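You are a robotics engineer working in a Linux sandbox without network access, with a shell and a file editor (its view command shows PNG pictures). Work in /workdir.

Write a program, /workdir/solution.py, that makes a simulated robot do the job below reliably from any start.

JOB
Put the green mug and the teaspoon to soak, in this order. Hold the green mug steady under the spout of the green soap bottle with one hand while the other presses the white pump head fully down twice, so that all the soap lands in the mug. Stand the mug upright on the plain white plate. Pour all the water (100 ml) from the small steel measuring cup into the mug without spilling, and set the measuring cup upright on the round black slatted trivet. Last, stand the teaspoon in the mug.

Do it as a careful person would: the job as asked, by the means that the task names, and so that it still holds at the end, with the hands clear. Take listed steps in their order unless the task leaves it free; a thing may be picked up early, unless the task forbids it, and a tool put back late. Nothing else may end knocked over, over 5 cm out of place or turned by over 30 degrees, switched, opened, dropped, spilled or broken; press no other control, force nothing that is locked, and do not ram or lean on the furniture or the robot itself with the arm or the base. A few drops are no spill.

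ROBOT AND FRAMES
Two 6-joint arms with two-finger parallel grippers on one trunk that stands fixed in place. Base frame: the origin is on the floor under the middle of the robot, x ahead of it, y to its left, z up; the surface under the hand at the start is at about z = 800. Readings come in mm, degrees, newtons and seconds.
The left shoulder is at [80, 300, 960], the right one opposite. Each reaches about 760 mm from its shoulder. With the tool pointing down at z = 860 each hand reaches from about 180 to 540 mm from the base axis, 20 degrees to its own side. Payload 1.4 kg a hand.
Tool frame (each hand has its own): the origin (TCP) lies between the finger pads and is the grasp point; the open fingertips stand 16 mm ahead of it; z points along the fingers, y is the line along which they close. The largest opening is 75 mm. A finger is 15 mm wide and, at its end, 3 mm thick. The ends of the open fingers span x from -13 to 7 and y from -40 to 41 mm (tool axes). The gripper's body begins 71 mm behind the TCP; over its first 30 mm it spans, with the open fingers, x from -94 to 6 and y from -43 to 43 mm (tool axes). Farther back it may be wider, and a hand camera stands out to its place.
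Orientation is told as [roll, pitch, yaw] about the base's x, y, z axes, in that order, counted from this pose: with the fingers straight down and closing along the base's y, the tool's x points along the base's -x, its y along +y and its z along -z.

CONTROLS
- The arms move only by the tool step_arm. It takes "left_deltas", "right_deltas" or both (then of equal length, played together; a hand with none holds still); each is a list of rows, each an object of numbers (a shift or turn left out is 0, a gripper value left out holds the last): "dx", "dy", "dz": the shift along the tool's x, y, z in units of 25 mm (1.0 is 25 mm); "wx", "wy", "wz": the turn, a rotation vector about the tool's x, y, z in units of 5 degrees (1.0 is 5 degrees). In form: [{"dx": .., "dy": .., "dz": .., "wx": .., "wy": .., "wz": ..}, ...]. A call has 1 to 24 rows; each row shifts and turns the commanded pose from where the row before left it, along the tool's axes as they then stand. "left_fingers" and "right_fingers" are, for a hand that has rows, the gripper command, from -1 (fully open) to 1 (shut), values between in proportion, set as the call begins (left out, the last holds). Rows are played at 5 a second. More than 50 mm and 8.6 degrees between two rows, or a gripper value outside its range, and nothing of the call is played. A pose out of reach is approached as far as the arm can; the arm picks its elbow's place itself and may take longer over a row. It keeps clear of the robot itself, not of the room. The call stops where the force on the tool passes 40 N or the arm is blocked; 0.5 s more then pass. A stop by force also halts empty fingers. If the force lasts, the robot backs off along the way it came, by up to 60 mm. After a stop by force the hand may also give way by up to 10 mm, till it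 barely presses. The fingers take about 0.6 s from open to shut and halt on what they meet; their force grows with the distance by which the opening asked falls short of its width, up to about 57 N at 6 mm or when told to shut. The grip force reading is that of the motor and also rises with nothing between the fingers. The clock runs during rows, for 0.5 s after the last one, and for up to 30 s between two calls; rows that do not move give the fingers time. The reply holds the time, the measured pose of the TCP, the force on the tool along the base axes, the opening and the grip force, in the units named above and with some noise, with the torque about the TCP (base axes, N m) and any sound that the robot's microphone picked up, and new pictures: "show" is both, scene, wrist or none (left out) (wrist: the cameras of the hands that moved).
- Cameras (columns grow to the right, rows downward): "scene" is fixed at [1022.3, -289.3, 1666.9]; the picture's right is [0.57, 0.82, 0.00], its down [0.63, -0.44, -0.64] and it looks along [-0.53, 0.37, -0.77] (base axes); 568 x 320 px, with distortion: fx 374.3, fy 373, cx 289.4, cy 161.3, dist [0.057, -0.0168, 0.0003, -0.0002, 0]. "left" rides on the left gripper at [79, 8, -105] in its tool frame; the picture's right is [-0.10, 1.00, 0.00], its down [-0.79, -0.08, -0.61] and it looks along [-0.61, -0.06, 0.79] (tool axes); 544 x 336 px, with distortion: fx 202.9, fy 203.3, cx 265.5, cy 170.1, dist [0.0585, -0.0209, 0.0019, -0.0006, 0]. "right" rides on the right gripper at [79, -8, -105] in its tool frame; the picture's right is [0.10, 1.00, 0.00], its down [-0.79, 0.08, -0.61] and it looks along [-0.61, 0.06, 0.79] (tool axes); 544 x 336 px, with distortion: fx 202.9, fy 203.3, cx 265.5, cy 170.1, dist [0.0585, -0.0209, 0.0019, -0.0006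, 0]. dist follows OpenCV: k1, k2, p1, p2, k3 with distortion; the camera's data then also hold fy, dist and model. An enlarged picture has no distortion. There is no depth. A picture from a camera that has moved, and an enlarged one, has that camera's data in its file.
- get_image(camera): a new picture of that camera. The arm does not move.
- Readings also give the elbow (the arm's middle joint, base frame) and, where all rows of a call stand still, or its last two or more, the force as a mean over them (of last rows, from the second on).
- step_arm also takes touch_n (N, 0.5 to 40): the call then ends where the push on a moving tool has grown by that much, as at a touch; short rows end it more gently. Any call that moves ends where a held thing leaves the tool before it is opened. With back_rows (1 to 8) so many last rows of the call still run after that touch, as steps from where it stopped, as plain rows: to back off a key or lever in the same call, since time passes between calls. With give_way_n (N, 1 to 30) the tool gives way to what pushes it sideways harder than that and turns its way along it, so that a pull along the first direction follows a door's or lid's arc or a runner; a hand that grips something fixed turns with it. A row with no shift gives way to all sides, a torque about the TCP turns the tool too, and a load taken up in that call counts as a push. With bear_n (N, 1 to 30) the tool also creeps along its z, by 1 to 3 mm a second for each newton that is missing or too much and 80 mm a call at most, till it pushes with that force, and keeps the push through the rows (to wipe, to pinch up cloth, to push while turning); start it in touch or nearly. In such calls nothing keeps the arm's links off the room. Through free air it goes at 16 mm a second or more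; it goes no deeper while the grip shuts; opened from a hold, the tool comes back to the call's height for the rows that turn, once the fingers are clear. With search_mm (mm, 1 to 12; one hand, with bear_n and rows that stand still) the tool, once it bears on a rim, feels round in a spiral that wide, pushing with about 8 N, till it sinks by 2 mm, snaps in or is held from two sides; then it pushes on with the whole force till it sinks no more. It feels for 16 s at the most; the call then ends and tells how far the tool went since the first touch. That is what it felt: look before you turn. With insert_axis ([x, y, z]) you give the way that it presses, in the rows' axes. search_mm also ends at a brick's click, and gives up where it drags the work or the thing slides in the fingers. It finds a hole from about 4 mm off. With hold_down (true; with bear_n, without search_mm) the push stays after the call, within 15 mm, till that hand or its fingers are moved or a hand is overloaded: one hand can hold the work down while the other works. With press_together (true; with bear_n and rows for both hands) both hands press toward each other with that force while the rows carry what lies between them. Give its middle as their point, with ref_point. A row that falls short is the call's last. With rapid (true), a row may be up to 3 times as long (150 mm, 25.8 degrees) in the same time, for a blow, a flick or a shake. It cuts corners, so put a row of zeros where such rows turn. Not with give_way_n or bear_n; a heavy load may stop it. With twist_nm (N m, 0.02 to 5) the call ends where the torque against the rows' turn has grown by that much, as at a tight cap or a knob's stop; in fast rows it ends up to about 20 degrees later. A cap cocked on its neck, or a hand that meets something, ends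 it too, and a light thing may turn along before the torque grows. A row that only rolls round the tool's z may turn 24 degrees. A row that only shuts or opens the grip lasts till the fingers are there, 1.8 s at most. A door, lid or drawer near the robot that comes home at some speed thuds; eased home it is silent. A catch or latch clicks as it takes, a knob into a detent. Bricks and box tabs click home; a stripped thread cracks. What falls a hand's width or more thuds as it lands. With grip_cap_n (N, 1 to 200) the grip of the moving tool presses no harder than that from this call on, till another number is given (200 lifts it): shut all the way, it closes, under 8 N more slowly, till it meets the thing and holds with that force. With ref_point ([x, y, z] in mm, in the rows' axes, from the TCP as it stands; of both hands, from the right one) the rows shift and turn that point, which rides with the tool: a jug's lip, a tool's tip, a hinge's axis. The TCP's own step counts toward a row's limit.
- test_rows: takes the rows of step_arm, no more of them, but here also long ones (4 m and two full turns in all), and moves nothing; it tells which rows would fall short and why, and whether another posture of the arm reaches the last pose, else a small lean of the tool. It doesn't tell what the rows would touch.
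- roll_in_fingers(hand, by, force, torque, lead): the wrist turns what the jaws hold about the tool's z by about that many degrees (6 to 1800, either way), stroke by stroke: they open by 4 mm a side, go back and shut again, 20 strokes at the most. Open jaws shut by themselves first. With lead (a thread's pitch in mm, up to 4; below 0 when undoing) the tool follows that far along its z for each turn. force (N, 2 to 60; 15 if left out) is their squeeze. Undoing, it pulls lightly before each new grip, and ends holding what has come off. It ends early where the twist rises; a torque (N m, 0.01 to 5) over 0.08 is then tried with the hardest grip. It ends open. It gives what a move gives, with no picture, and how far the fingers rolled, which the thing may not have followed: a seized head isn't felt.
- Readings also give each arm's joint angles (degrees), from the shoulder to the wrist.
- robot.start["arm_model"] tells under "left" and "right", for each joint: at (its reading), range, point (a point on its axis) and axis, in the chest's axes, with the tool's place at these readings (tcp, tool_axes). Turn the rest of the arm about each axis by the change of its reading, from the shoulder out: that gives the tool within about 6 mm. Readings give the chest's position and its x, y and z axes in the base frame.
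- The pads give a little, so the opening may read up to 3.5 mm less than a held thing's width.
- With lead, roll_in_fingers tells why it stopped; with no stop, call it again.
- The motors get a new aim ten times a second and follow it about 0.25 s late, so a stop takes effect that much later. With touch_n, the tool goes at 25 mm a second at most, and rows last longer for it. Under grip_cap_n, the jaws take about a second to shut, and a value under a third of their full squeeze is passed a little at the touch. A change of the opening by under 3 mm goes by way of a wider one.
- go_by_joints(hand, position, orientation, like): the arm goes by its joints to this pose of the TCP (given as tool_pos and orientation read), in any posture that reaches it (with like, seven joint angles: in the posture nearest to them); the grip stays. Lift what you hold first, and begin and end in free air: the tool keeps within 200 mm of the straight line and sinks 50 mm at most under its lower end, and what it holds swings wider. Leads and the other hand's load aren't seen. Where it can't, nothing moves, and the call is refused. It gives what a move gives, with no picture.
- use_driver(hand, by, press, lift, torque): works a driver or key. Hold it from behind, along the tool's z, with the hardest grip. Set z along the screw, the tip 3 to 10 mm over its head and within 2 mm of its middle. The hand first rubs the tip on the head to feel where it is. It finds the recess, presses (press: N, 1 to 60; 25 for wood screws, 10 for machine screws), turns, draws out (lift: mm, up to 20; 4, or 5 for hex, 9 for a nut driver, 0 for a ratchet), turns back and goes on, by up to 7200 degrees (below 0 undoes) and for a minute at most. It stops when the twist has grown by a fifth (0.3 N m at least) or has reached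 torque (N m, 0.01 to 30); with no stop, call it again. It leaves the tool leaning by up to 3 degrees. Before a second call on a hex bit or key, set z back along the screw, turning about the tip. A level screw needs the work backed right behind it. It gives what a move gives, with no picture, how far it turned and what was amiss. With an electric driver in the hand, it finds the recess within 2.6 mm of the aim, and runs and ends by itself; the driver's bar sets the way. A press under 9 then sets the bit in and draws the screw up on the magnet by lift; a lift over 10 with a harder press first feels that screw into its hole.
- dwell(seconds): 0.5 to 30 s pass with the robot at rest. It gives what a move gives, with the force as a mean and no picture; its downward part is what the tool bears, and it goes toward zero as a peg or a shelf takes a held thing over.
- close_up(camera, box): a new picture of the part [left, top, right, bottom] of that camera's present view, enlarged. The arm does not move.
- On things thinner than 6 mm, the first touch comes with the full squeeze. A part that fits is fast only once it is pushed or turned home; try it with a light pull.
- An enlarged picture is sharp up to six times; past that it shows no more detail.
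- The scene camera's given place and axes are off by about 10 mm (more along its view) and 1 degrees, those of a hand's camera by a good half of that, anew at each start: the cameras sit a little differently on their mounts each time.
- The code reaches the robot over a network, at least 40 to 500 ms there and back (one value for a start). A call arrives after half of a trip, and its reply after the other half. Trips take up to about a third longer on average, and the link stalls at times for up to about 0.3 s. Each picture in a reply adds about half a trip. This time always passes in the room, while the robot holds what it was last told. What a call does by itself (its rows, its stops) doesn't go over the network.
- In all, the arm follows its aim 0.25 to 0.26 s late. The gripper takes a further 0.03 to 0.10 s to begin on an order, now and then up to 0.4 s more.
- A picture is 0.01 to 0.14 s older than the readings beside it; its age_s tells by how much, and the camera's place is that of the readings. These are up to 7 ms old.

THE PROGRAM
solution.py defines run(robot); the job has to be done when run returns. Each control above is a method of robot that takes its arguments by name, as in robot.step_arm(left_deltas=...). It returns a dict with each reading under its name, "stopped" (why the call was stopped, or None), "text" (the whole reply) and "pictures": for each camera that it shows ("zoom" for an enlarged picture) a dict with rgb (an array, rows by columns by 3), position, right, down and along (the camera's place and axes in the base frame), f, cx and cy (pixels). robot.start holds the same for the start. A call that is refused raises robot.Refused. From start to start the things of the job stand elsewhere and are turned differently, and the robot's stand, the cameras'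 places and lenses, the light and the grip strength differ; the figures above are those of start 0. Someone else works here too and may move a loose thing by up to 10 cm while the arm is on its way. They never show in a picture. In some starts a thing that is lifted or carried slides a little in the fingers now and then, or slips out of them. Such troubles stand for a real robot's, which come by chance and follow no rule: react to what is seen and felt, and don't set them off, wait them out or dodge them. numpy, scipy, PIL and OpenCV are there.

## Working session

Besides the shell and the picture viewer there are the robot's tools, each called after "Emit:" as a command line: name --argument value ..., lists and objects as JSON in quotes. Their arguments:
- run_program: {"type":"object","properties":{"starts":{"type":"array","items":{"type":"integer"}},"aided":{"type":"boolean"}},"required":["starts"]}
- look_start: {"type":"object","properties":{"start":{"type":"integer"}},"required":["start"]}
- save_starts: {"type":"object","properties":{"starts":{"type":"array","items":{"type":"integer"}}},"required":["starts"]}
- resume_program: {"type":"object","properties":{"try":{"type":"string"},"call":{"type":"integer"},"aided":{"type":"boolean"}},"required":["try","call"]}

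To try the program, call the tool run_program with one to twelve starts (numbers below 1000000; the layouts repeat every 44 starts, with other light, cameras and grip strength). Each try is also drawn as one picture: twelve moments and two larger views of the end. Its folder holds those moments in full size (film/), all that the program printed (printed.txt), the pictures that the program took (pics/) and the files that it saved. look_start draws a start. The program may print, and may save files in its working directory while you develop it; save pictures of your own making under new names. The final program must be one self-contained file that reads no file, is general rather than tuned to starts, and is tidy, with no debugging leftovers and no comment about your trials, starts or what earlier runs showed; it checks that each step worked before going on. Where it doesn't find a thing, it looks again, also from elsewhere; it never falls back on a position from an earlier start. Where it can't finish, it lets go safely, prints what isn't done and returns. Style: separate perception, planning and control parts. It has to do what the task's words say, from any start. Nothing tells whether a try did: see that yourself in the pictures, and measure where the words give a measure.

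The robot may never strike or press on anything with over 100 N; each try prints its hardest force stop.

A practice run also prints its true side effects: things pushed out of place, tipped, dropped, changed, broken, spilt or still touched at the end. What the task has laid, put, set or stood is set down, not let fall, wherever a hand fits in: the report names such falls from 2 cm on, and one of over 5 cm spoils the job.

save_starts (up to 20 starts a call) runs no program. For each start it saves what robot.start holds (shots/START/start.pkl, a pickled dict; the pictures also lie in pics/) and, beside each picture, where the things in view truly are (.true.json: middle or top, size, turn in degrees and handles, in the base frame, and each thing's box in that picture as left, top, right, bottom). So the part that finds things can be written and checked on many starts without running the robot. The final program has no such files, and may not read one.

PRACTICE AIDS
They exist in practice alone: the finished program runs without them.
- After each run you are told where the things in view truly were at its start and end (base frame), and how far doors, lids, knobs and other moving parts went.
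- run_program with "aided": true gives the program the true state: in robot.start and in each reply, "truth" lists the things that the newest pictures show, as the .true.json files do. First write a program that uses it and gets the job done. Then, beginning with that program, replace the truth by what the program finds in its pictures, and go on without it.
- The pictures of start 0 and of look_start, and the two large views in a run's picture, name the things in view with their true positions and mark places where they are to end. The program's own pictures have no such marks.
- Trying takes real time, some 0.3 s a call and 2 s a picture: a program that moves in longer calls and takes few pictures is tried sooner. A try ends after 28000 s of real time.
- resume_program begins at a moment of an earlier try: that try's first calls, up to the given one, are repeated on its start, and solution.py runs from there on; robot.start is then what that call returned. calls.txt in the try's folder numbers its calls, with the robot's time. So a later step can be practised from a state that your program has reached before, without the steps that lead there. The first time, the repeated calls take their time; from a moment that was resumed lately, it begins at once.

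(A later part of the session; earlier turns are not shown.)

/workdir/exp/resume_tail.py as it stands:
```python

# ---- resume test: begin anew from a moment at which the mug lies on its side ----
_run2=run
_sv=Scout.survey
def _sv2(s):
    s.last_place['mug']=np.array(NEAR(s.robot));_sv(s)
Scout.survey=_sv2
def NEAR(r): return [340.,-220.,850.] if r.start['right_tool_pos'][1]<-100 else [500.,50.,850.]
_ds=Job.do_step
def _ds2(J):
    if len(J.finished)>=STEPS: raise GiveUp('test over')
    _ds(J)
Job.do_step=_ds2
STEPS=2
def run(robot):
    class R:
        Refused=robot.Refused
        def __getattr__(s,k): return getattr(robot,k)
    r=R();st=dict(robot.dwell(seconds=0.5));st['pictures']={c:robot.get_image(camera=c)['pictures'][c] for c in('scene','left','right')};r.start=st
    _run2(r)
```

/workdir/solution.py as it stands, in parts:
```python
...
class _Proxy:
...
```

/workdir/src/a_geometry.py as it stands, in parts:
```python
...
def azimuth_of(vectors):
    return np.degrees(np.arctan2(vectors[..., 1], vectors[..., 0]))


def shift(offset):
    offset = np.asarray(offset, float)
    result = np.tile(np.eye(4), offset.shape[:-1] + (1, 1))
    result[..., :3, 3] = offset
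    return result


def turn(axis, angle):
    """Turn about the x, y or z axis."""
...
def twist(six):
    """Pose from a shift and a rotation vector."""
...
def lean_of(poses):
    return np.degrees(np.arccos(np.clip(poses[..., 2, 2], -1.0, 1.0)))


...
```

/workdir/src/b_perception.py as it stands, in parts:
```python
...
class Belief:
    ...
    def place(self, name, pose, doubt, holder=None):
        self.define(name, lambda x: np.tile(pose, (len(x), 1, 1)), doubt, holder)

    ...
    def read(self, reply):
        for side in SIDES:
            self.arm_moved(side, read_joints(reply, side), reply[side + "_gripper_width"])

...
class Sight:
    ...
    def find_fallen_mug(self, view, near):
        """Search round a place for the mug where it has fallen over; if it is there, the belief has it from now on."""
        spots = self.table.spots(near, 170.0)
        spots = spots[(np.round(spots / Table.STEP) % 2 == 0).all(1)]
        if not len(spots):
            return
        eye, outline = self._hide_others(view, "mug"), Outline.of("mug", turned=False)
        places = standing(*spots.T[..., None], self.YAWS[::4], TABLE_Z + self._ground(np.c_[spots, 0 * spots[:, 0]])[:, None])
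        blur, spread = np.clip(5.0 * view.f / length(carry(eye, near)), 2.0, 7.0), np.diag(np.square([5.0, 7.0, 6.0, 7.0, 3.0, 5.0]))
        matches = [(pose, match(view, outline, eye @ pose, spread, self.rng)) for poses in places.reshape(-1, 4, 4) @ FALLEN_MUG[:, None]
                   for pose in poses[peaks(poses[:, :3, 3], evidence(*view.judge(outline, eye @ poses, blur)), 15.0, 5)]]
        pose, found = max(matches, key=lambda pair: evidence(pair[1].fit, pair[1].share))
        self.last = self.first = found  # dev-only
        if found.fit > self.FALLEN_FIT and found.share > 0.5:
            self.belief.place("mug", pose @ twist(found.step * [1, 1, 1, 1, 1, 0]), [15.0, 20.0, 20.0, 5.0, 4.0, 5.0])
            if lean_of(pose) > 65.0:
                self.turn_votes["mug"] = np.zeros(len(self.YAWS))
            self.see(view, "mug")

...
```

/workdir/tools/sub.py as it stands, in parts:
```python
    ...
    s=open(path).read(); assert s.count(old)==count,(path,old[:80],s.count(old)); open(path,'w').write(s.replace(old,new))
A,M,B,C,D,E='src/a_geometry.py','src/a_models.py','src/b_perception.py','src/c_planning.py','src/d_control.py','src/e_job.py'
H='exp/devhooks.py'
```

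```bash
cd /workdir; sed -n 1,480p src/e_job.py
```

```text
from d_control import *  # dev-only

# ======================================================================================
# THE JOB
# ======================================================================================

NEEDED = ("bottle", "trivet", "mug", "plate", "cup", "spoon")
EMPTY_WEIGHT, WATER_WEIGHT = {"mug": 3.15, "cup": 0.8, "spoon": 0.2}, 1.0
SETTLING = {"mug": (2.5, 2.5, 1.5, 0.5, 0.5, 3.0), "cup": (2.5, 2.5, 1.5, 0.5, 0.5, 3.0), "spoon": (5.0, 9.0, 0.3, 0.5, 0.5, 7.0)}
CENTRE_OF_MASS = {"mug": (4.0, 0.0, 45.0), "cup": (12.0, 0.0, 25.0), "spoon": (30.0, 0.0, 8.0)}


class Scout:
    """Moves the hands' cameras about to find the things and to keep track of them."""

    def __init__(self, robot, arms):
        self.robot, self.belief = robot, Belief(robot.start)
        self.sight = Sight(robot, self.belief)
        self.planner = Planner(self.belief, self.sight.table)
        self.mover = Mover(arms, self.planner)
        self.sure, self.last_place = set(), {}
        self.first_views = [View(side, [robot.start["pictures"][side]]) for side in SIDES]
        for view in self.first_views:
            self.sight.see_fingers(view)

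    def leave_start(self):
        """Get both hands clear of the tall things that may stand right beside them."""
        for view in [self.sight.overview()] + self.first_views:
            self.sight.track_all(view)
            self.sight.find_missing(view, ("bottle", "mug", "roll", "trivet"))
        for side in SIDES:
            self.mover.arms[side].fingers(NARROW)
            self.mover.rise(side, CLEAR_HEIGHT)
        self.mover.floor = TABLE_Z + 235.0
        for side in SIDES:
            self.mover.park(side)

    def observe(self, view, names=Sight.ORDER, steady=()):
        """Take in a view. What a hand's camera has seen is sure; what is gone from its place is not."""
        verdicts = self.sight.track_all(view, names, steady)
        for name, verdict in verdicts.items():
            if verdict is False or name in self.sight.turn_votes:
                self.sure.discard(name)
            elif verdict and view.camera != "scene":
                self.sure.add(name)
        return verdicts

    def survey(self):
        """Find the things and map the table, from the scene camera and from above with each hand."""
        sight, mover = self.sight, self.mover
        overview = sight.overview()
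        sight.find_missing(overview, Sight.ORDER[:-1])
        sight.map_table(overview)
        sight.find_missing(overview, ("spoon",))
        mover.floor = TABLE_Z + 235.0
        for side in SIDES:
            for joints in SURVEY[side]:
                if mover.go(side, joints):
                    view = sight.hand_view(side)
                    self.observe(view)
                    sight.find_missing(view, NEEDED + ("roll",))
            mover.park(side)
        mover.floor = TABLE_Z
        for name in NEEDED:
            with suppress(GiveUp):
                self.locate(name)
        self.map_table()

    def map_table(self):
        """Map the table anew, with the empty hands out of the way."""
        for side in SIDES:
            self.mover.park(side)
        overview = self.sight.overview()
        self.observe(overview)
        self.sight.map_table(overview)

    def look_at(self, point, earlier):
        """A view of a point from a free hand, from a new direction if possible."""
        options = [(cost, side, joints) for side in SIDES if self.mover.held(side) is None
                   for cost, joints in viewpoints(self.planner.space(side, other_arm=False), self.belief, point, earlier)]
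        for _, side, joints in sorted(options, key=lambda option: option[0]):
            if self.mover.held(other_side(side)) is None:
                self.mover.park(other_side(side))
            if self.mover.go(side, joints):
                earlier.append((point, self.belief.camera(side)[:3, 3]))
                return self.sight.hand_view(side)
        return None

    def place_to_search(self, name, searched):
        """By turns, a place where something like the thing has shown, and a fresh one, from where it last was outward."""
        glimpses, spots = self.sight.glimpses[name], self.sight.likely_spots(name)
        guess = self.last_place.get(name, np.array([520.0, 0.0, TABLE_Z]))
        if glimpses and len(searched) % 2 == 0:
            return max(glimpses, key=lambda seen: seen[0] - 0.08 * sum(length(seen[1] - place) < 40.0 for place in searched))[1]
        fresh = np.min([np.full(len(spots), 170.0)] + [length(spots - place[:2]) for place in searched], axis=0)
        return np.r_[spots[np.argmax(10.0 * fresh - length(spots - guess[:2]))], TABLE_Z] if len(spots) else guess

    def search(self, view, name):
        """Search a view for a thing that is not known. A mug that has been lost may have fallen over."""
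        self.sight.find_missing(view, (name,))
        if name == "mug" and name in self.last_place and name not in self.belief.anchor:
            self.sight.find_fallen_mug(view, self.last_place[name])

    def lose(self, name, decoy=False):
        """Forget where a thing was; with decoy, something else was taken for it."""
        self.last_place[name] = self.belief.pose(name)[:3, 3]
        if decoy:
            self.sight.decoys[name].append(self.last_place[name])
        else:
            self.sight.glimpses[name].clear()
        self.belief.forget(name)
        self.sight.turn_votes.pop(name, None)
        self.sure.discard(name)

    def locate(self, name):
        """Make sure of where a thing stands and how it is turned, looking from elsewhere if need be."""
        belief, earlier, searched, doubts = self.belief, [], [], 0
        for _ in range(24):
            if name in self.sure or name in belief.holder:
                return
            if len(searched) == 8:
                self.sight.decoys[name].clear()
            if name not in belief.anchor and len(searched) % 4 == 0:
                for side in SIDES:
                    if self.mover.held(side) is None:
                        self.mover.park(side)
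                self.search(self.sight.overview(), name)
            if name not in belief.anchor:
                searched.append(self.place_to_search(name, searched))
            view = self.look_at(belief.pose(name)[:3, 3] if name in belief.anchor else searched[-1], earlier)
            if view is not None:
                self.search(view, name)
                verdict = self.observe(view).get(name, True)
                doubts = 0 if verdict else doubts + 1
                if verdict is False or doubts > 2:
                    self.lose(name, decoy=True)
                    doubts = 0
        raise GiveUp(f"the {name} was not found")

    def spoon_stands(self):
        """Look for the spoon in the mug, from afar and then from near by, till the views agree."""
        mouth, earlier, sightings = carry(self.belief.pose("mug"), MUG_HEIGHT * UP), [], []
        for attempt in range(7):
            view = self.look_at(mouth, earlier) if attempt else self.sight.scene_view(mouth, 130.0)
            if view is not None and self.observe(view).get("mug"):
                sightings.append((view, self.sight.mouth_in(view)))
                if self.sight.spoon_stands(sightings):
                    return True
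        return False

    def see_hold(self, side, name, poses, doubt, favours=0.0):
        """Find out with both cameras which of these poses in the tool's frame a held thing has."""
        views = [self.sight.hand_view(side), self.sight.scene_view(self.belief.pose(name)[:3, 3], 150.0)]
        self.sight.choose_hold(views, name, poses, doubt, favours)

    def check(self, side, names):
        """Look at things with a hand's camera and with the scene camera; complain if one is not where it was.

        Returns for each whether it was seen: None if neither camera can tell, False if the hand's camera denies it.
        """
        belief = self.belief
        before = {name: belief.pose(name) for name in names if name not in belief.holder}
        near = self.observe(self.sight.hand_view(side))
        middle = np.mean([belief.pose(name)[:3, 3] for name in names], 0) + 40.0 * UP
        afar = self.observe(self.sight.scene_view(middle, 170.0), steady=[name for name in near if near[name] and name not in belief.holder])
        for name, pose in before.items():
            if not near[name] and (afar[name] is False or near[name] is False and not afar[name]):
                self.lose(name)
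                raise Trouble(f"the {name} is gone from its place")
            change = untwist(inverse(pose) @ belief.pose(name))
            if length(change[:2]) > 15.0 or name in self.sight.turn_votes or abs(change[5]) > 12.0 and len(MARKS[name][1]):
                self.sure.discard(name)
                raise Trouble(f"the {name} has been moved")
        return {name: afar[name] if near[name] is None else near[name] for name in names}


@dataclass
class Step:
    """One step of the job: what it is, the thing in hand, what else it needs, its station and its action."""
    text: str
    thing: str
    needs: str
    station: callable
    action: callable


class Job:
    PATIENCE = 8

    def __init__(self, scout):
        self.scout, self.belief, self.sight = scout, scout.belief, scout.sight
        self.planner, self.mover, self.arms = scout.planner, scout.mover, scout.mover.arms
        self.side, self.grasp, self.taken_at, self.finished, self.doubts = None, None, None, [], []
        self.strokes, self.weight = 0, dict(EMPTY_WEIGHT, cup=EMPTY_WEIGHT["cup"] + WATER_WEIGHT)
        self.steps = [
            Step("soap in the mug", "mug", "bottle", lambda: SoapStation(self.planner), self.pump_soap),
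            Step("mug on the plate", "mug", "plate", lambda: seat_station(self.belief, "mug", "plate"), self.set_down),
            Step("water in the mug", "cup", "mug", lambda: PourStation(self.belief), self.pour),
            Step("measuring cup on the trivet", "cup", "trivet", lambda: seat_station(self.belief, "cup", "trivet"), self.set_down),
            Step("teaspoon in the mug", "spoon", "mug", lambda: SpoonStation(self.belief), self.stand_spoon),
        ]

    # ---- The order of things ----

    def run(self):
        troubles = 0
        while self.steps:
            try:
                if troubles:
                    self.recover()
                self.do_step()
                self.review()
                troubles = 0
            except Trouble as trouble:
                print(f"{self.steps[0].text}: {trouble}")
                self.planner.letdowns[self.side, self.grasp] += 0.5
                troubles += 1
                if troubles > self.PATIENCE:
                    raise GiveUp(str(trouble)) from trouble

    def do_step(self):
        """Do the next step, taking its thing up, or laying it down to take it in a better way, as needed."""
        step, name = self.steps[0], self.steps[0].thing
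        ahead = [later for later in self.steps if later.thing == name]
        for side in SIDES:
            if self.mover.held(side) not in (None, name):
                self.put_away(side)
        for _ in range(8):
            for needed in [name] + [later.needs for later in ahead]:
                self.locate(needed)
            stations = [later.station() for later in ahead]
            if name not in self.belief.holder:
                self.take(name, stations)
                continue
            side = self.belief.holder[name]
            station, costs = self.planner.next_station(name, stations, side, self.present_grasp(name))
            way = self.bring(side, station, costs, (step.needs,) if station is stations[0] else ())
            if way is None:
                self.put_away(side)
                self.planner.letdowns[side, self.grasp] += 3.0
                raise Trouble(f"the {name} cannot be brought to its place")
            if station is stations[0]:
                step.action(side, step.station, way)
                self.finished.append(self.steps.pop(0))
                return
            self.set_down(side, lambda: station, way)
        raise Trouble(f"no hold on the {name} serves")

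    def locate(self, name):
        """Make sure of a thing. If it is not found, free the hands, which may hide it, and search again."""
        try:
            self.scout.locate(name)
        except GiveUp:
            if not self.belief.holder:
                raise
            self.put_away(self.side)
            self.sight.decoys[name].clear()
            self.scout.locate(name)

    def seated(self, name, support):
        offset = (self.belief.pose(name) - self.belief.pose(support))[:2, 3]
        return length(offset) < SOLIDS[support].drums[0][0] - 45.0 and not lies(self.belief.pose(name))

    def review(self):
        """Take a step up again if its thing no longer stands on its support."""
        if not self.steps:
            self.scout.observe(self.sight.overview())
        for step in [step for step in self.finished if step.needs in PROFILES]:
            if {step.thing, step.needs} <= self.belief.anchor.keys() and not self.seated(step.thing, step.needs):
                self.finished.remove(step)
                self.steps.insert(0, step)
                raise Trouble(f"the {step.thing} has left the {step.needs}")

    def recover(self):
        """Find out what the hands still hold and get the empty ones clear."""
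        for side, arm in self.arms.items():
            name = self.mover.held(side)
            if name is not None and not self.has_grip(side):
                self.scout.lose(name)
                if self.weight[name] > EMPTY_WEIGHT[name]:
                    self.doubts.append(f"the {name} fell with the water in it, so some may have been spilt")
            arm.load = self.weight.get(self.mover.held(side), 0.0)
            if self.mover.held(side) is None:
                if arm.opening < NARROW - 2.0:
                    arm.fingers(NARROW)
                self.mover.rise(side, min(self.belief.tool(side)[2, 3] + HOVER, 1020.0))
        self.review()

    def wind_up(self):
        """Set down whatever is still held and clear the hands."""
        for side in SIDES:
            name = self.mover.held(side)
            try:
                if name is not None and self.has_grip(side):
                    self.put_away(side)
                self.mover.park(side)
            except Trouble as trouble:
                print(f"clearing the {side} hand: {trouble}")

    # ---- Taking, bringing and setting down ----

    def hold(self, name):
        return inverse(self.belief.local(name))

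    def present_grasp(self, name):
        return replace(self.grasp, hold=self.hold(name))

    def tool_for(self, station, pose):
        """The tool's pose that brings the held thing to a pose on its way at a station."""
        return pose @ station.holds(self.present_grasp(station.name))[0]

    def has_grip(self, side):
        return self.grasp.widths[0] <= self.arms[side].opening <= self.grasp.widths[1]

    def check_grip(self, side):
        if not self.has_grip(side):
            raise Trouble(f"the {self.mover.held(side)} is no longer in the fingers")

    def reach_over(self, name, stations):
        """Bring an open hand over a thing. Returns the hand, the grasp and the tool's pose for it in the thing's frame."""
        for side, grasp, tool in self.planner.picks(name, stations)[:8]:
            relative = inverse(self.belief.pose(name)) @ tool
            self.mover.park(other_side(side))
            if abs(self.arms[side].opening - grasp.opening) > 3.0:
                self.arms[side].fingers(grasp.opening)
            if self.mover.go_to(side, self.belief.pose(name) @ raised(relative, HOVER), lambda: self.scout.check(side, (name,))):
                return side, grasp, relative
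        self.scout.sure.discard(name)
        self.scout.locate(name)
        self.scout.map_table()
        raise Trouble(f"no hand gets at the {name}")

    def take(self, name, stations):
        belief, mover = self.belief, self.mover
        side, self.grasp, relative = self.reach_over(name, stations)
        self.side, arm, lowest = side, self.arms[side], 9.0 if name == "spoon" else 0.0
        seen = self.scout.check(side, (name,))[name]
        if not seen:
            self.scout.lose(name, decoy=seen is False)
            raise Trouble(f"the {name} is not seen under the hand")
        for height in (HOVER - 8.0, lowest):
            mover.aim(side, belief.pose(name) @ raised(relative, height))
            self.scout.check(side, (name,))
        mover.aim(side, belief.pose(name) @ raised(relative, lowest))
        if name == "spoon":
            arm.load_point = FINGERTIP
            mover.glide(side, belief.pose(name) @ relative, 0.2, load=-1.8)
        arm.fingers(0.0)
        if not self.has_grip(side):
            arm.fingers(self.grasp.opening)
            mover.glide(side, belief.pose(name) @ raised(relative, HOVER), load=0.0)
            self.scout.sure.discard(name)
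            raise Trouble(f"the fingers missed the {name}")
        off = untwist(inverse(relative) @ inverse(belief.pose(name)) @ belief.tool(side))
        hold = self.grasp.meant @ twist(off * [1, 0, 1, 0, 1, 0] * (name != "spoon"))
        belief.hold(name, side, inverse(hold), [3.0, 2.0, 3.0, 3.0, 3.0, 4.0])
        self.lift(side, name)

    def lift(self, side, name):
        mover, start, seat = self.mover, self.mover.goal(side), self.belief.pose(name)
        if lies(seat) and self.strokes:
            self.doubts.append(f"the {name} fell over with soap in it")
        self.taken_at = start
        if name != "spoon":
            self.arms[side].load_point = carry(self.belief.local(name), CENTRE_OF_MASS[name])
        mover.glide(side, raised(start, 4.0), 0.2, load=self.weight[name])
        mover.glide(side, raised(start, mover.headroom(side, start)), 0.3)
        self.check_grip(side)
        if name == "spoon":
            self.look_for_roll(side)
        self.scout.check(side, (name,))
        if name != "spoon" and not lies(seat) and self.present_grasp(name).has_slid():
            landing, resting = self.present_grasp(name).touchdown(SOLIDS[name].drums[0][0])
            self.release(side, stood_up(mover.goal(side) @ inverse(landing), seat[2, 3]), landing, resting)
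            raise Trouble(f"the {name} slid in the fingers")

    def bring(self, side, station, costs, watched=()):
        """Carry the held thing to the start of one of a station's ways, and tell which, if any."""
        self.mover.park(other_side(side))
        watch = (lambda: self.scout.check(side, watched)) if watched else None
        starts = self.mover.space(side).joints(self.tool_for(station, station.paths[:, 0]))
        costs = costs + np.nan_to_num(travel(starts, self.arms[side].goal)) / 2500.0
        for way in np.argsort(costs)[:6]:
            if np.isfinite(costs[way]) and self.mover.go(side, starts[way], watch):
                self.check_grip(side)
                return way
        return None

    def confirm(self, side, station, way, names):
        """Look at the held thing, which is named first, and at others; make sure that the way still works."""
        self.scout.check(side, names)
        if not self.planner.works(station().only(way), side, self.present_grasp(names[0])):
            raise Trouble(f"the {names[0]} needs another way")

    def put_away(self, side):
        """Lay the held thing on a spare place, or else where it was taken, or else right under the hand."""
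        name = self.mover.held(side)
        space = self.planner.space(side, other_arm=False)
        origin = Station(name, descents(self.taken_at[None] @ inverse(self.grasp.meant)), np.zeros(1))
        for place in (spare_station(space, name), origin):
            way = self.bring(side, place, place.rate(space, self.present_grasp(name)))
            if way is not None:
                return self.set_down(side, lambda: place, way)
        seat, (landing, resting) = origin.paths[0, -1], origin.holds(self.present_grasp(name))
        if length((self.mover.goal(side) - self.taken_at)[:3, 3]) > HOVER + 15.0:
            seat = stood_up(self.mover.goal(side) @ inverse(landing), TABLE_Z)
            body = move_beads(seat, SOLIDS[name].filled())
            if space.gaps(body).min() < 3.0 or space.table.room(body).min() < 10.0:
                raise Trouble(f"there is no place for the {name}")
        self.release(side, seat, landing, resting)

    def set_down(self, side, station, way):
        mover, name, supports = self.mover, station().name, station().meets
        self.confirm(side, station, way, (name,) + supports)
        mover.aim(side, self.tool_for(station(), raised(station().paths[way, -1], 30.0)))
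        self.scout.check(side, (name,) + supports)
        seat, (landing, resting) = station().paths[way, -1], station().holds(self.present_grasp(name))
        if name != "spoon":
            mover.aim(side, raised(seat, 8.0) @ landing, 0.3)
        self.release(side, seat, landing, resting)
        for support in supports:
            self.scout.locate(name)
            self.scout.locate(support)
            if not self.seated(name, support):
                raise Trouble(f"the {name} is not on the {support}")

    def release(self, side, seat, landing, resting):
        """Lower the held thing onto a seat close under it, let go and lift the hand."""
        belief, mover, name = self.belief, self.mover, self.mover.held(side)
        if name == "spoon":
            mover.glide(side, raised(seat, 4.0) @ resting, 0.2)
        else:
            down = [between(mover.goal(side), seat @ landing, 4), between(seat @ landing, raised(seat, -3.0) @ resting, 4)]
            mover.sweep(side, np.concatenate(down), 0.1, load=-1.0)
        self.check_grip(side)
        righted, level = self.hold(name) @ inverse(resting), TABLE_Z if on_table(seat) else seat[2, 3]
        belief.define(name, lambda x: stood_up(belief.pose(name, x) @ righted, level), SETTLING[name])
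        mover.glide(side, mover.goal(side), load=0.0)
        self.arms[side].fingers(self.grasp.opening)
        mover.glide(side, raised(mover.goal(side), HOVER + 3.0))
        self.scout.sure.discard(name)
        self.scout.observe(self.sight.hand_view(side))

    # ---- Soap ----

    def hold_under_nozzle(self, side, station, way):
        self.confirm(side, station, way, ("mug", "bottle"))
        self.mover.aim(side, soap_paths(self.belief)[0][way, -1] @ self.hold("mug"), 0.3)

    def pump_soap(self, side, station, way):
        presser = other_side(side)
        self.hold_under_nozzle(side, station, way)
        self.scout.check(side, ("mug", "bottle"))
        presses = self.reach_pump(presser, station())
        press = next(presses)
        while self.strokes < 2:
            for height in (20.0, 9.0):
                self.scout.check(presser, ("mug", "bottle"))
                self.mover.aim(presser, raised(press_paths(self.belief)[0][press, 1], height), 0.3)
            self.catch_the_stream(side, station, way)
            path = press_paths(self.belief)[0][press]
            if self.arms[presser].can_stroke(self.mover.space(presser).joints(path[-1])):
                self.press_pump(presser, path)
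            else:
                press = next(presses)
        self.sight.rest(3.0)
        self.mover.park(presser)
        before, under = soap_paths(self.belief)[0][way]
        self.mover.glide(side, before @ inverse(under) @ self.mover.goal(side), 0.3)

    def reach_pump(self, side, station):
        """Bring shut fingers over the pump head, in one way after another that leaves room for the other arm."""
        holder, presses = other_side(side), station.presses[side]
        beside = holder_beads(self.planner.space(holder), self.arms[holder].goal, self.present_grasp("mug"))
        costs = np.array([press.cost_beside(*beside) for press in presses])
        self.arms[side].fingers(0.0, 20.0)
        for i in np.argsort(costs)[:min(np.isfinite(costs).sum(), 6)]:
            if self.mover.go_to(side, press_paths(self.belief)[0][presses[i].way, 0]):
                yield presses[i].way
        raise Trouble("the free hand does not get at the pump")
```

```bash
cd /workdir; python3 - <<'E'
p='src/b_perception.py';s=open(p).read()
old='''            self.belief.place("mug", pose @ twist(found.step * [1, 1, 1, 1, 1, 0]), [15.0, 20.0, 20.0, 5.0, 4.0, 5.0])
'''
new='''            pose = pose @ twist(found.step)
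            pose = shift(pose[:3, 3]) @ turn("z", azimuth_of(pose[:3, 2])) @ turn("y", lean_of(pose))
            self.belief.place("mug", pose, [15.0, 20.0, 20.0, 5.0, 4.0, 8.0])
'''
assert old in s;open(p,'w').write(s.replace(old,new))
p='exp/resume_tail.py';s=open(p).read()
s+='''
_T0=_time.time()
_ga=_Proxy.__getattr__
def _ga2(s,k):
    if _time.time()-_T0>330: raise SystemExit('time limit')
    return _ga(s,k)
_Proxy.__getattr__=_ga2
'''
s=s.replace("    _run2(r)\n","    try: _run2(r)\n    except SystemExit: print('LIMIT')\n")
open(p,'w').write(s)
E
grep -n "def azimuth_of" -A4 src/a_geometry.py; cd exp; PYTHONPATH=../src timeout 100 python3 lying_see.py; cd ..; python3 build.py dev && cat exp/resume_tail.py >> solution.py; tail -5 runs/065_start264/calls.txt; grep -n "TROUBLE\|RECOVER" runs/065_start264/log.txt | head
```

```text
56:def azimuth_of(vectors):
57-    return np.degrees(np.arctan2(vectors[..., 1], vectors[..., 0]))
58-
59-
60-def shift(offset):
2686 lines DEV
317 380.6 s get_image
318 382.8 s test_rows
319 386.3 s step_arm
320 386.4 s test_rows
321 389.9 s step_arm
96: 134.9 TROUBLE the right arm was stopped: stopped in row 8 (right hand): the held thing left the tool; the commanded pose is now the measured one
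97: 134.9 RECOVER 19Traceback (most recent call last):
  File "/workdir/exp/lying_see.py", line 1, in <module>
    from held import *
  File "/workdir/exp/held.py", line 2, in <module>
    from b_perception import *
  File "/workdir/src/b_perception.py", line 1, in <module>
    from a_models import *  # dev-only
    ^^^^^^^^^^^^^^^^^^^^^^
  File "/workdir/src/a_models.py", line 1, in <module>
    from a_geometry import *  # dev-only
    ^^^^^^^^^^^^^^^^^^^^^^^^
  File "/workdir/src/a_geometry.py", line 11, in <module>
    import cv2
ModuleNotFoundError: No module named 'cv2'
```

Emit:
resume_program --try "066_start275" --call 119 --aided true

```text
start 275: the program ran to its end; ended at 394 s after 203 calls; force stops 0; side effects: soap pump is still touched; stored mug is still touched; picture: runs/068_start275/film.png
truly, at the start (base frame, mm): mug middle [333.0, -197.0, 847.0], turned -41.0 degrees; soap pump middle [519.0, -250.0, 965.0], slid to -0.0 (shut 0.0, open 13.0); side plate middle [378.0, -448.0, 810.0], turned 7.0 degrees; measuring cup middle [462.0, 122.0, 826.0], turned 38.0 degrees; trivet middle [700.0, -151.0, 809.0], turned 167.0 degrees; teaspoon middle [509.0, -91.0, 807.0], turned -87.0 degrees; soap bottle middle [530.0, -250.0, 866.0], turned 0.0 degrees; small tray middle [717.0, -424.0, 810.0], turned 90.0 degrees; plastic cup middle [723.0, -474.0, 841.0], turned 65.0 degrees; measuring jug middle [730.0, 100.0, 872.0], turned 50.0 degrees; kitchen roll middle [320.0, -700.0, 915.0], turned 90.0 degrees
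truly, at the end (base frame, mm): mug middle [452.0, -230.0, 864.0], turned 60.0 degrees; soap pump middle [519.0, -250.0, 964.0], slid to 0.2 (shut 0.0, open 13.0); side plate middle [378.0, -448.0, 810.0], turned 7.0 degrees; measuring cup middle [462.0, 122.0, 826.0], turned 38.0 degrees; trivet middle [700.0, -151.0, 809.0], turned 167.0 degrees; teaspoon middle [509.0, -91.0, 807.0], turned -87.0 degrees; soap bottle middle [530.0, -250.0, 866.0], turned 0.0 degrees; small tray middle [717.0, -424.0, 810.0], turned 90.0 degrees; plastic cup middle [723.0, -474.0, 841.0], turned 65.0 degrees; measuring jug middle [730.0, 100.0, 872.0], turned 50.0 degrees; probe thermometer middle [880.0, -440.0, 813.0], turned 86.0 degrees
truly, parts that move: soap pump slides from 0 (shut) to 13 (open) mm: -0 at the start, -0 to 3 on the way, 0.2 at the end
LIMIT
```

```bash
cd /workdir; cat runs/068_start275/printed.txt; grep -v "      step" runs/068_start275/log.txt | cut -c1-220 | head -120
```

```text
LIMIT
 147.6    view 1 scene  
 147.6    find scene bottle True 0.73/1.0 err[-2  2  0] y0 tilt 0/0
 147.6    find scene trivet True 0.95/1.0 err[0 3 0] y0 tilt 0/0
 147.6    find scene mug False 0.26/0.2 
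 147.6    find scene roll False 0.33/0.6 
 147.6    view 2 left bottle:0.73/1.0/0,0.73/1.0/0,-,- trivet:0.95/1.0/0,-,- 
 147.6    find left mug False 0.17/0.4 
 147.6    find left roll False 0.38/1.0 
 147.6    view 3 right bottle:?0.77/0.4/1,?0.78/0.4/1 
 147.6    find right mug False 0.28/0.4 
 147.6    find right roll False 0.39/0.8 
 170.4     route left 1 m26 gaps [60. 60.] to [ 39.  -33.7 100.5  68.2  -2.9  -2.9]
 171.7     route right 1 m26 gaps [14.9 60. ] to [-39.  -33.7 100.5  68.2   2.9   2.9]
 178.4    find scene bottle True 0.72/1.0 err[-2  3  0] y0 tilt 0/0
 178.4    find scene trivet True 0.95/1.0 err[1 3 0] y0 tilt 0/0
 178.4    find scene plate True 0.92/1.0 err[-4  8  0] y0 tilt 0/0
 178.4    find scene mug False 0.27/0.2 
 178.4    find scene roll True 0.79/1.0 
 178.4    find scene jug True 0.72/1.0 
 178.4    find scene cup True 0.78/1.0 err[1 6 0] y0 tilt 0/0
 178.4    find scene spoon True 0.77/1.0 err[-1  4  0] y-1 tilt 0/0
 178.4     route left 1 m26 gaps [60.  38.6] to [ 18.2 -17.7  94.1  79.6   0.7   1.6]
 198.2    view 4 left bottle:0.72/1.0/0,0.72/1.0/0,-,- trivet:0.95/1.0/0,?0.78/0.4/5,?0.87/0.3/15 plate:0.92/1.0/0,- roll:0.79/1.0/0,- jug:0.70/1.0/0,0.59/1.0/1 cup:0.78/1.0/0,0.78/1.0/0,0.76/0.8/0 spoon:0.74/1.0/0,-,- 
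 198.2    find left mug False 0.12/0.2 
 198.2     route left 1 m26 gaps [40.3 40.4] to [ -4.8 -19.7  95.3  80.4  -2.1  -4.8]
 203.9    view 5 left bottle:0.70/1.0/0 trivet:0.86/1.0/6 jug:?0.63/0.4/6,?0.64/0.4/3 cup:0.77/1.0/5 
 203.9    find left mug False 0.17/0.4 
 203.9     route left 1 m26 gaps [39.  39.2] to [-35.9 -14.8  92.1  78.7  -1.7  -3.7]
 209.6    view 6 left trivet:0.89/0.5/0 plate:0.56/1.0/1 roll:0.61/1.0/1 jug:0.62/1.0/2 cup:0.82/1.0/0 
 209.6    find left mug False 0.13/0.3 
 209.6     route left 1 m26 gaps [38.2 60. ] to [ 39.  -33.7 100.5  68.2  -2.9  -2.9]
 215.6     route right 1 m26 gaps [60.  38.6] to [-18.2 -17.7  94.1  79.6  -0.7  -1.6]
 219.3    view 7 right bottle:0.70/1.0/1 trivet:0.81/0.6/4 plate:0.73/0.8/0 roll:0.76/0.9/0 jug:0.58/0.7/1 spoon:0.57/1.0/0 
 219.3    find right mug False 0.29/0.4 
 219.3     route right 1 m26 gaps [41.2 41.3] to [  4.8 -19.7  95.3  80.4   2.1   4.8]
 224.9    view 8 right bottle:0.66/1.0/0 trivet:0.80/0.5/6 plate:0.65/0.6/0 jug:0.50/1.0/4 cup:0.76/1.0/1 
 224.9    find right mug False 0.19/1.0 
 224.9     route right 1 m26 gaps [42.2 42.2] to [ 35.9 -14.8  92.1  78.7   1.7   3.7]
 230.4    view 9 right bottle:0.68/1.0/0 trivet:0.84/0.8/3 cup:0.75/0.9/2 spoon:0.55/1.0/0 
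 230.4    find right mug False 0.18/0.2 
 230.4     route right 1 m26 gaps [42.4 60. ] to [-39.  -33.7 100.5  68.2   2.9   2.9]
 236.3    find scene mug False -0.00/0.4 
 236.3    fallen scene True 0.93/1.0 err[  5  -4 -12] y12 tilt 41/41 10
 236.3 look_at [ 355.6 -197.6  809.6]
 236.3     route right 1 m26 gaps [60.  30.9] to [ 28.9 -18.6 145.1  43.6 -33.  -66.1]
 248.9    view 11 right mug:0.79/1.0/0,0.57/0.7/4 bottle:?0.38/0.5/0 trivet:?0.45/0.7/1 plate:0.70/0.7/0 roll:0.44/0.9/0 spoon:0.68/0.5/2 
 248.9     route right 1 m26 gaps [31.2 60. ] to [-39.  -33.7 100.5  68.2   2.9   2.9]
 253.7    view 12 scene bottle:0.71/1.0/0 trivet:0.89/1.0/7 plate:0.91/1.0/0 mug:0.81/1.0/0 roll:0.76/1.0/0 jug:0.72/1.0/1 cup:0.78/1.0/0 spoon:0.75/1.0/0 
 253.7   have bottle [ 532.2 -249.5] -179 True err[2 1 0] y0 tilt 0/0
 253.7   have trivet [ 701.9 -149.4] 0 True err[2 2 0] y0 tilt 0/0
 253.7   have plate [ 380.4 -448.6] 0 True err[ 2 -1  0] y0 tilt 0/0
 253.7   have roll [ 323.4 -701.4] 0 True 
 253.7   have jug [723.8  91.7] 0 True 
 253.7   have cup [431.   98.5] 38 True err[3 3 0] y0 tilt 0/0
 253.7   have spoon [ 513.4 -136.9] 92 True err[2 1 0] y0 tilt 0/0
 253.7   have mug [ 353.9 -188.8] -20 True err[3 4 1] y12 tilt 41/41
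 253.7   cal left [ 0.  -0.3 -0.1 -1.4 -0.1  1.2] [-3.3  2.3 -3.2]
 253.7   cal right [ 0.   0.1 -0.1 -3.  -0.4 -1.2] [-10.1  -0.9  -0.1]
 261.1     route right 2 m26 gaps [60.  21.9] to [ 17.3  29.2  79.4  61.7 -10.7 -34.4]
 268.6    view 13 right bottle:0.74/0.9/1 trivet:0.89/0.7/1 mug:0.81/0.5/1 jug:0.70/1.0/2 spoon:0.70/0.9/0 
 268.6    view 14 scene trivet:?0.91/0.3/7 plate:0.95/0.5/0 mug:0.66/0.6/0 spoon:0.66/1.0/0 
 268.6   check right {'mug': True} | mug err[3 4 1] y12 tilt 41/41
 272.5 PICK mug right 24 [5.4 5.4 6.1] [ 0.  0. -0.]
 273.7    view 15 right bottle:0.78/0.5/0 trivet:0.91/0.6/1 plate:0.72/0.4/0 mug:0.86/0.6/0 jug:0.64/0.8/0 spoon:0.74/1.0/1 
 273.7    view 16 scene bottle:?0.67/0.3/0 trivet:?0.88/0.3/3 plate:0.95/0.5/0 mug:0.73/0.8/0 spoon:0.76/1.0/0 
 273.7   check right {'mug': True} | mug err[3 3 1] y12 tilt 41/41
 279.9     settled right miss 0.6 W -0.9
 281.1    view 17 right bottle:0.75/0.5/0 trivet:0.90/0.6/0 plate:?0.76/0.4/0,?0.76/0.4/0 mug:0.88/0.6/0 jug:0.69/0.8/0 spoon:0.70/1.0/0 
 281.1    view 18 scene bottle:?0.69/0.3/0 trivet:?0.89/0.3/3 plate:0.95/0.5/0 mug:0.74/0.7/0 spoon:0.77/1.0/0 
 281.1   check right {'mug': True} | mug err[3 3 1] y12 tilt 41/41
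 284.9     settled right miss 1.8 W -1.4
 286.1    view 19 right trivet:0.86/0.4/2 plate:?0.81/0.4/0,?0.82/0.4/0 mug:0.49/0.5/0 jug:0.64/0.8/0 spoon:0.82/0.9/0 
 286.1    view 20 scene bottle:?0.71/0.3/0,?0.70/0.3/0 trivet:?0.90/0.3/4 plate:?0.93/0.4/0,?0.93/0.4/0 mug:?0.86/0.3/1 spoon:0.69/1.0/0 
 286.1   check right {'mug': True} | mug err[3 3 1] y12 tilt 40/41
 288.7     settled right miss 1.6 W -1.3
 291.2 MOVED mug [-2.  0.  1.] -6.0
 296.9    view 21 right trivet:0.89/0.6/0 plate:0.71/0.4/0 mug:?0.37/0.6/1,0.59/0.7/1 jug:0.67/0.9/0 spoon:0.62/1.0/0 
 296.9    view 22 scene bottle:0.68/0.5/0 trivet:0.92/0.4/4 plate:0.94/0.5/0 mug:0.87/0.3/4 spoon:0.71/0.9/0 
 296.9   check right {'mug': True} | mug err[5 5 3] y20 tilt 36/38
 296.9     route right 2 m26 gaps [40.9 22.8] to [ -3.7   1.4 128.4  20.2  45.4  50.8]
 312.8    view 23 right mug:0.59/0.7/2 jug:0.67/0.6/1 spoon:?0.76/0.3/2,?0.75/0.4/0 
 312.8    view 24 scene bottle:0.63/1.0/0 trivet:0.91/1.0/0 plate:?0.77/0.3/1,?0.78/0.3/0 mug:?0.34/0.8/9,?0.47/0.8/6 spoon:0.74/0.6/0 
 312.8   check right {'bottle': True} | bottle err[1 0 0] y0 tilt 0/0
 317.0 BROUGHT mug SoapStation () 20 3.8
 318.2    view 25 right bottle:0.53/0.5/5 mug:0.55/0.7/0 cup:0.64/1.0/0 
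 318.2    view 26 scene bottle:0.54/1.0/0 trivet:0.92/0.8/1 plate:0.85/0.5/0 mug:F0.26/0.8/9,0.74/0.8/18 spoon:0.71/0.6/0 
 318.2   check right {'mug': True, 'bottle': True} | mug err[1 2 5] y3 tilt 1/2 | bottle err[ 2 -1  0] y0 tilt 0/0
 324.9     settled right miss 1.1 W 3.6
 326.1    view 27 right bottle:0.54/0.6/1 mug:0.66/0.7/6 cup:0.53/1.0/0 
 326.1    view 28 scene bottle:0.67/0.8/0 trivet:0.91/0.8/0 plate:0.90/0.5/0 mug:0.65/0.8/4 spoon:0.66/0.6/0 
 326.1   check right {'mug': True, 'bottle': True} | mug err[3 1 5] y1 tilt 1/1 | bottle err[2 0 0] y0 tilt 0/0
 330.6     route left 1 m26 gaps [60.  24.1] to [-46.   54.7  55.3  -9.9 -13.8  -3. ]
 340.1    view 29 left roll:?0.30/0.3/4 
 340.1    view 30 scene trivet:0.91/0.8/0 plate:0.89/0.5/0 spoon:0.48/0.7/0 
 340.1   check left {'mug': None, 'bottle': None} | mug err[2 1 4] y1 tilt 1/1 | bottle err[2 0 0] y0 tilt 0/0
 346.2     settled left miss 1.4 W 0.1
 347.5    view 31 left bottle:?0.66/0.4/0,?0.65/0.4/0 roll:?0.31/0.3/4 
 347.5    view 32 scene trivet:0.91/0.8/0 plate:0.90/0.5/0 spoon:0.44/0.7/0 
 347.5   check left {'mug': None, 'bottle': None} | mug err[2 1 4] y1 tilt 1/1 | bottle err[2 0 0] y0 tilt 0/0
 350.7     settled left miss 1.2 W 0.4
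 351.9    view 33 right bottle:0.58/0.5/0 mug:0.71/0.7/3 cup:0.54/1.0/0 
 351.9    view 34 scene trivet:0.91/0.8/0 plate:0.88/0.5/0 spoon:0.44/0.7/0 
 351.9   check right {'mug': True, 'bottle': True} | mug err[3 1 6] y1 tilt 3/1 | bottle err[2 0 0] y0 tilt 0/0
 354.3    view 35 right bottle:0.55/0.5/0 mug:0.71/0.7/0 cup:0.55/1.0/0 
 354.3    view 36 scene trivet:0.91/0.8/0 plate:0.90/0.5/0 spoon:0.41/0.7/0 
 354.3   check right {'mug': True, 'bottle': True} | mug err[3 1 6] y1 tilt 4/1 | bottle err[2 0 0] y0 tilt 0/0
 359.2     settled right miss 0.5 W 3.5
 360.4    view 37 right bottle:0.51/0.5/0 mug:0.69/0.7/3 jug:0.41/0.4/2 cup:0.58/0.8/0 
 360.4    view 38 scene trivet:0.92/0.8/0 plate:0.79/0.5/0 spoon:?0.36/0.7/0,?0.56/0.7/1 
 360.4   check right {'mug': True, 'bottle': True} | mug err[ 1 -1  4] y0 tilt 1/2 | bottle err[3 0 0] y0 tilt 0/0
 366.2   on_pump True [ 1.4 -2.2  5.6] tilt 81
 371.7   on_pump True [ 2.7 -4.3  5.1] tilt 81
 377.2    view 39 left bottle:?0.61/0.4/0,?0.60/0.4/0 roll:?0.25/0.4/3 
 377.2    view 40 scene trivet:0.92/0.8/0 plate:0.83/0.5/0 spoon:?0.30/0.7/0,?0.52/0.7/0 
 377.2   check left {'mug': None, 'bottle': None} | mug err[ 1 -1  4] y0 tilt 0/2 | bottle err[3 0 0] y0 tilt 0/0
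 386.1     settled left miss 1.8 W 0.6
 387.3    view 41 left bottle:?0.61/0.4/0,?0.61/0.4/0 roll:?0.22/0.3/4 
 387.3    view 42 scene trivet:0.92/0.8/0 plate:0.81/0.5/0 spoon:0.42/0.7/0 
 387.3   check left {'mug': None, 'bottle': None} | mug err[ 2 -1  3] y0 tilt 0/2 | bottle err[3 0 0] y0 tilt 0/0
 392.5     settled left miss 1.2 W 0.2
```

View /workdir/runs/068_start275/film.png

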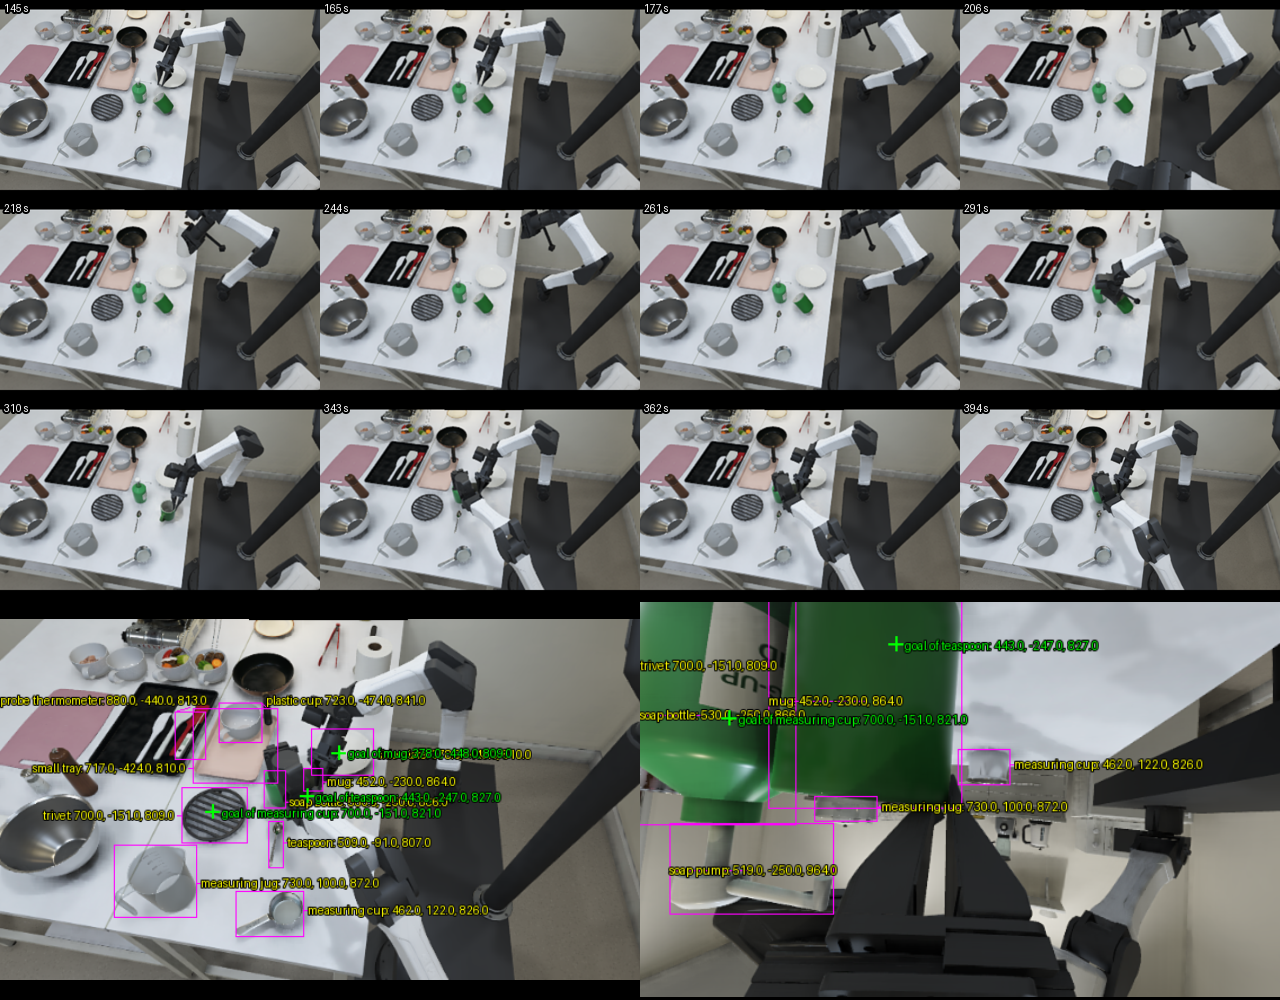

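```bash
cd /workdir; sed -n 480,560p src/e_job.py; awk '$1>=359' runs/068_start275/log.txt | cut -c1-200
```

```text
        raise Trouble("the free hand does not get at the pump")

    def catch_the_stream(self, side, station, way):
        """Make sure that the nozzle is well inside the mouth of the mug."""
        for _ in range(3):
            self.scout.check(side, ("mug", "bottle"))
            self.check_grip(side)
            mouths = carry(np.array([self.belief.pose("mug"), soap_paths(self.belief)[0][way, -1]]), MUG_HEIGHT * UP)
            if length((mouths[0] - mouths[1]) * [1.0, 1.0, 0.5]) < 5.0:
                return
            self.hold_under_nozzle(side, station, way)
        raise Trouble("the mug does not stay under the nozzle")

    def on_pump(self, side, touch):
        """Whether the head bears the fingertips, whose command lies below it."""
        off = carry(self.belief.tool(side), FINGERTIP) - carry(touch, FINGERTIP)
        return -10.0 < off[2] < 14.0 and length(off[:2]) < 13.0

    def press_pump(self, side, path):
        arm, (above, touch, _) = self.arms[side], path
        arm.load_point = FINGERTIP
        self.mover.glide(side, raised(touch, -1.0), 0.1)
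        self.mover.glide(side, raised(touch, -2.0), 0.2, load=-17.0 / arm.softness())
        borne = self.on_pump(side, touch)
        if borne:
            self.strokes += 1
            arm.stroke(self.mover.space(side).joints(raised(self.belief.tool(side), -PUMP_STROKE)))
            if not self.on_pump(side, touch):
                self.doubts.append("the fingers left the pump head during a stroke, so it may not have gone fully down")
        self.mover.glide(side, touch, 0.3, load=0.0)
        self.mover.glide(side, above, 0.3)
        if not borne:
            raise Trouble("the fingers missed the pump head")

    # ---- Water ----

    def pour(self, side, station, way):
        belief, mover = self.belief, self.mover

        def tipping(first, last):
            return pouring(belief.pose("mug"), np.linspace(first, last, 20), *PourStation.WAYS[way]) @ self.hold("cup")

        self.confirm(side, station, way, ("cup", "mug"))
        mover.aim(side, raised(tipping(0.0, 0.0)[0], 8.0))
        self.scout.check(side, ("cup", "mug"))
        to_the_brim = tipping(0.0, 22.0)
        mover.sweep(side, to_the_brim)
        self.arms[side].settle()
        self.scout.check(side, ("cup", "mug"))
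        mover.aim(side, tipping(22.0, 22.0)[0])
        self.check_grip(side)
        over = tipping(22.0, PourStation.LAST_ANGLE)
        mover.sweep(side, over, 1.0, EMPTY_WEIGHT["cup"])
        self.sight.rest(2.0)
        self.scout.observe(self.sight.hand_view(side), ("cup",))
        emptied = lean_of(belief.pose("cup")) > 92.0
        self.sight.rest(2.0)
        if not mover.sweep_high(side, tipping(PourStation.LAST_ANGLE, 0.0), PourStation.LIFT, ("mug",)):
            mover.sweep(side, np.concatenate([to_the_brim, over])[::-1], 0.8)
        if not emptied:
            raise Trouble("the cup did not tip far enough")
        self.weight.update(cup=EMPTY_WEIGHT["cup"], mug=EMPTY_WEIGHT["mug"] + WATER_WEIGHT)

    # ---- Spoon ----

    def look_for_roll(self, side):
        self.scout.see_hold(side, "spoon", spoon_holds(self.grasp, self.arms[side].opening), [4.0, 1.5, 4.0, 6.0, 7.0, 6.0])

    def look_for_swing(self, side):
        """The spoon may have swung between the jaws on its way, which the hand's camera alone hardly shows."""
        swings, pivot = np.arange(-48.0, 49.0, 12.0), 13.0 * UP
        poses = shift(pivot) @ turn("y", swings) @ shift(-pivot) @ self.belief.local("spoon")
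        self.scout.see_hold(side, "spoon", poses, [3.0, 1.5, 3.0, 2.0, 4.0, 3.0], 0.22 * (swings == 0.0))

    def lower_spoon(self, side, station, way):
        believed_flat = abs(self.belief.local("spoon")[1, 2]) < 0.7
        if believed_flat and self.arms[side].opening <= ON_EDGE:
            self.look_for_roll(side)
        self.look_for_swing(side)
        self.confirm(side, station, way, ("spoon", "mug"))
        self.mover.aim(side, raised(station().paths[way, 0], -8.0) @ self.hold("spoon"))
 359.2       step r 2 [ 412.7 -234.2  908.5] w 6.4 F [ 3.4 -2.9 -2.2] 
 359.2     settled right miss 0.5 W 3.5
 360.4    view 37 right bottle:0.51/0.5/0 mug:0.69/0.7/3 jug:0.41/0.4/2 cup:0.58/0.8/0 
 360.4    view 38 scene trivet:0.92/0.8/0 plate:0.79/0.5/0 spoon:?0.36/0.7/0,?0.56/0.7/1 
 360.4   check right {'mug': True, 'bottle': True} | mug err[ 1 -1  4] y0 tilt 1/2 | bottle err[3 0 0] y0 tilt 0/0
 364.0       step l 6 [ 528.7 -238.8  983.4] w 0.9 F [0.  0.4 2.9] 
 366.2       step l 6 [ 528.6 -239.   981. ] w 0.9 F [-0.7  0.4  2.9] 
 366.2   on_pump True [ 1.4 -2.2  5.6] tilt 81
 371.7       step l 24 [ 529.9 -241.1  980.2] w 0.9 F [-0.8  0.8  1.9] 
 371.7   on_pump True [ 2.7 -4.3  5.1] tilt 81
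 373.7       step l 5 [ 529.9 -241.   981.9] w 0.9 F [-0.9  0.2  0.5] 
 376.0       step l 7 [ 528.7 -237.3  990. ] w 0.9 F [-6.5  5.7 -1.1] 
 377.2    view 39 left bottle:?0.61/0.4/0,?0.60/0.4/0 roll:?0.25/0.4/3 
 377.2    view 40 scene trivet:0.92/0.8/0 plate:0.83/0.5/0 spoon:?0.30/0.7/0,?0.52/0.7/0 
 377.2   check left {'mug': None, 'bottle': None} | mug err[ 1 -1  4] y0 tilt 0/2 | bottle err[3 0 0] y0 tilt 0/0
 380.7       step l 5 [ 527.  -237.9  986.1] w 0.9 F [ 4.5 -4.2  0.4] 
 382.4       step l 4 [ 528.2 -236.6  988.1] w 0.9 F [ 1.8 -2.4 -3.3] 
 384.3       step l 4 [ 526.3 -238.3  997.7] w 0.9 F [-1.5  2.5 -1.6] 
 386.1       step l 4 [ 528.5 -235.5  996.3] w 0.9 F [ 5.6 -5.3  0.3] 
 386.1     settled left miss 1.8 W 0.6
 387.3    view 41 left bottle:?0.61/0.4/0,?0.61/0.4/0 roll:?0.22/0.3/4 
 387.3    view 42 scene trivet:0.92/0.8/0 plate:0.81/0.5/0 spoon:0.42/0.7/0 
 387.3   check left {'mug': None, 'bottle': None} | mug err[ 2 -1  3] y0 tilt 0/2 | bottle err[3 0 0] y0 tilt 0/0
 390.7       step l 5 [ 529.1 -235.9  993.8] w 0.9 F [-0.8  0.5  1.6] 
 392.5       step l 4 [ 526.6 -235.8  984.9] w 0.9 F [-0.1  0.3  0.6] 
 392.5     settled left miss 1.2 W 0.2
 393.7    view 43 right bottle:0.58/0.5/0 mug:0.64/0.7/0 jug:0.51/0.4/1 cup:0.54/0.8/0 
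```

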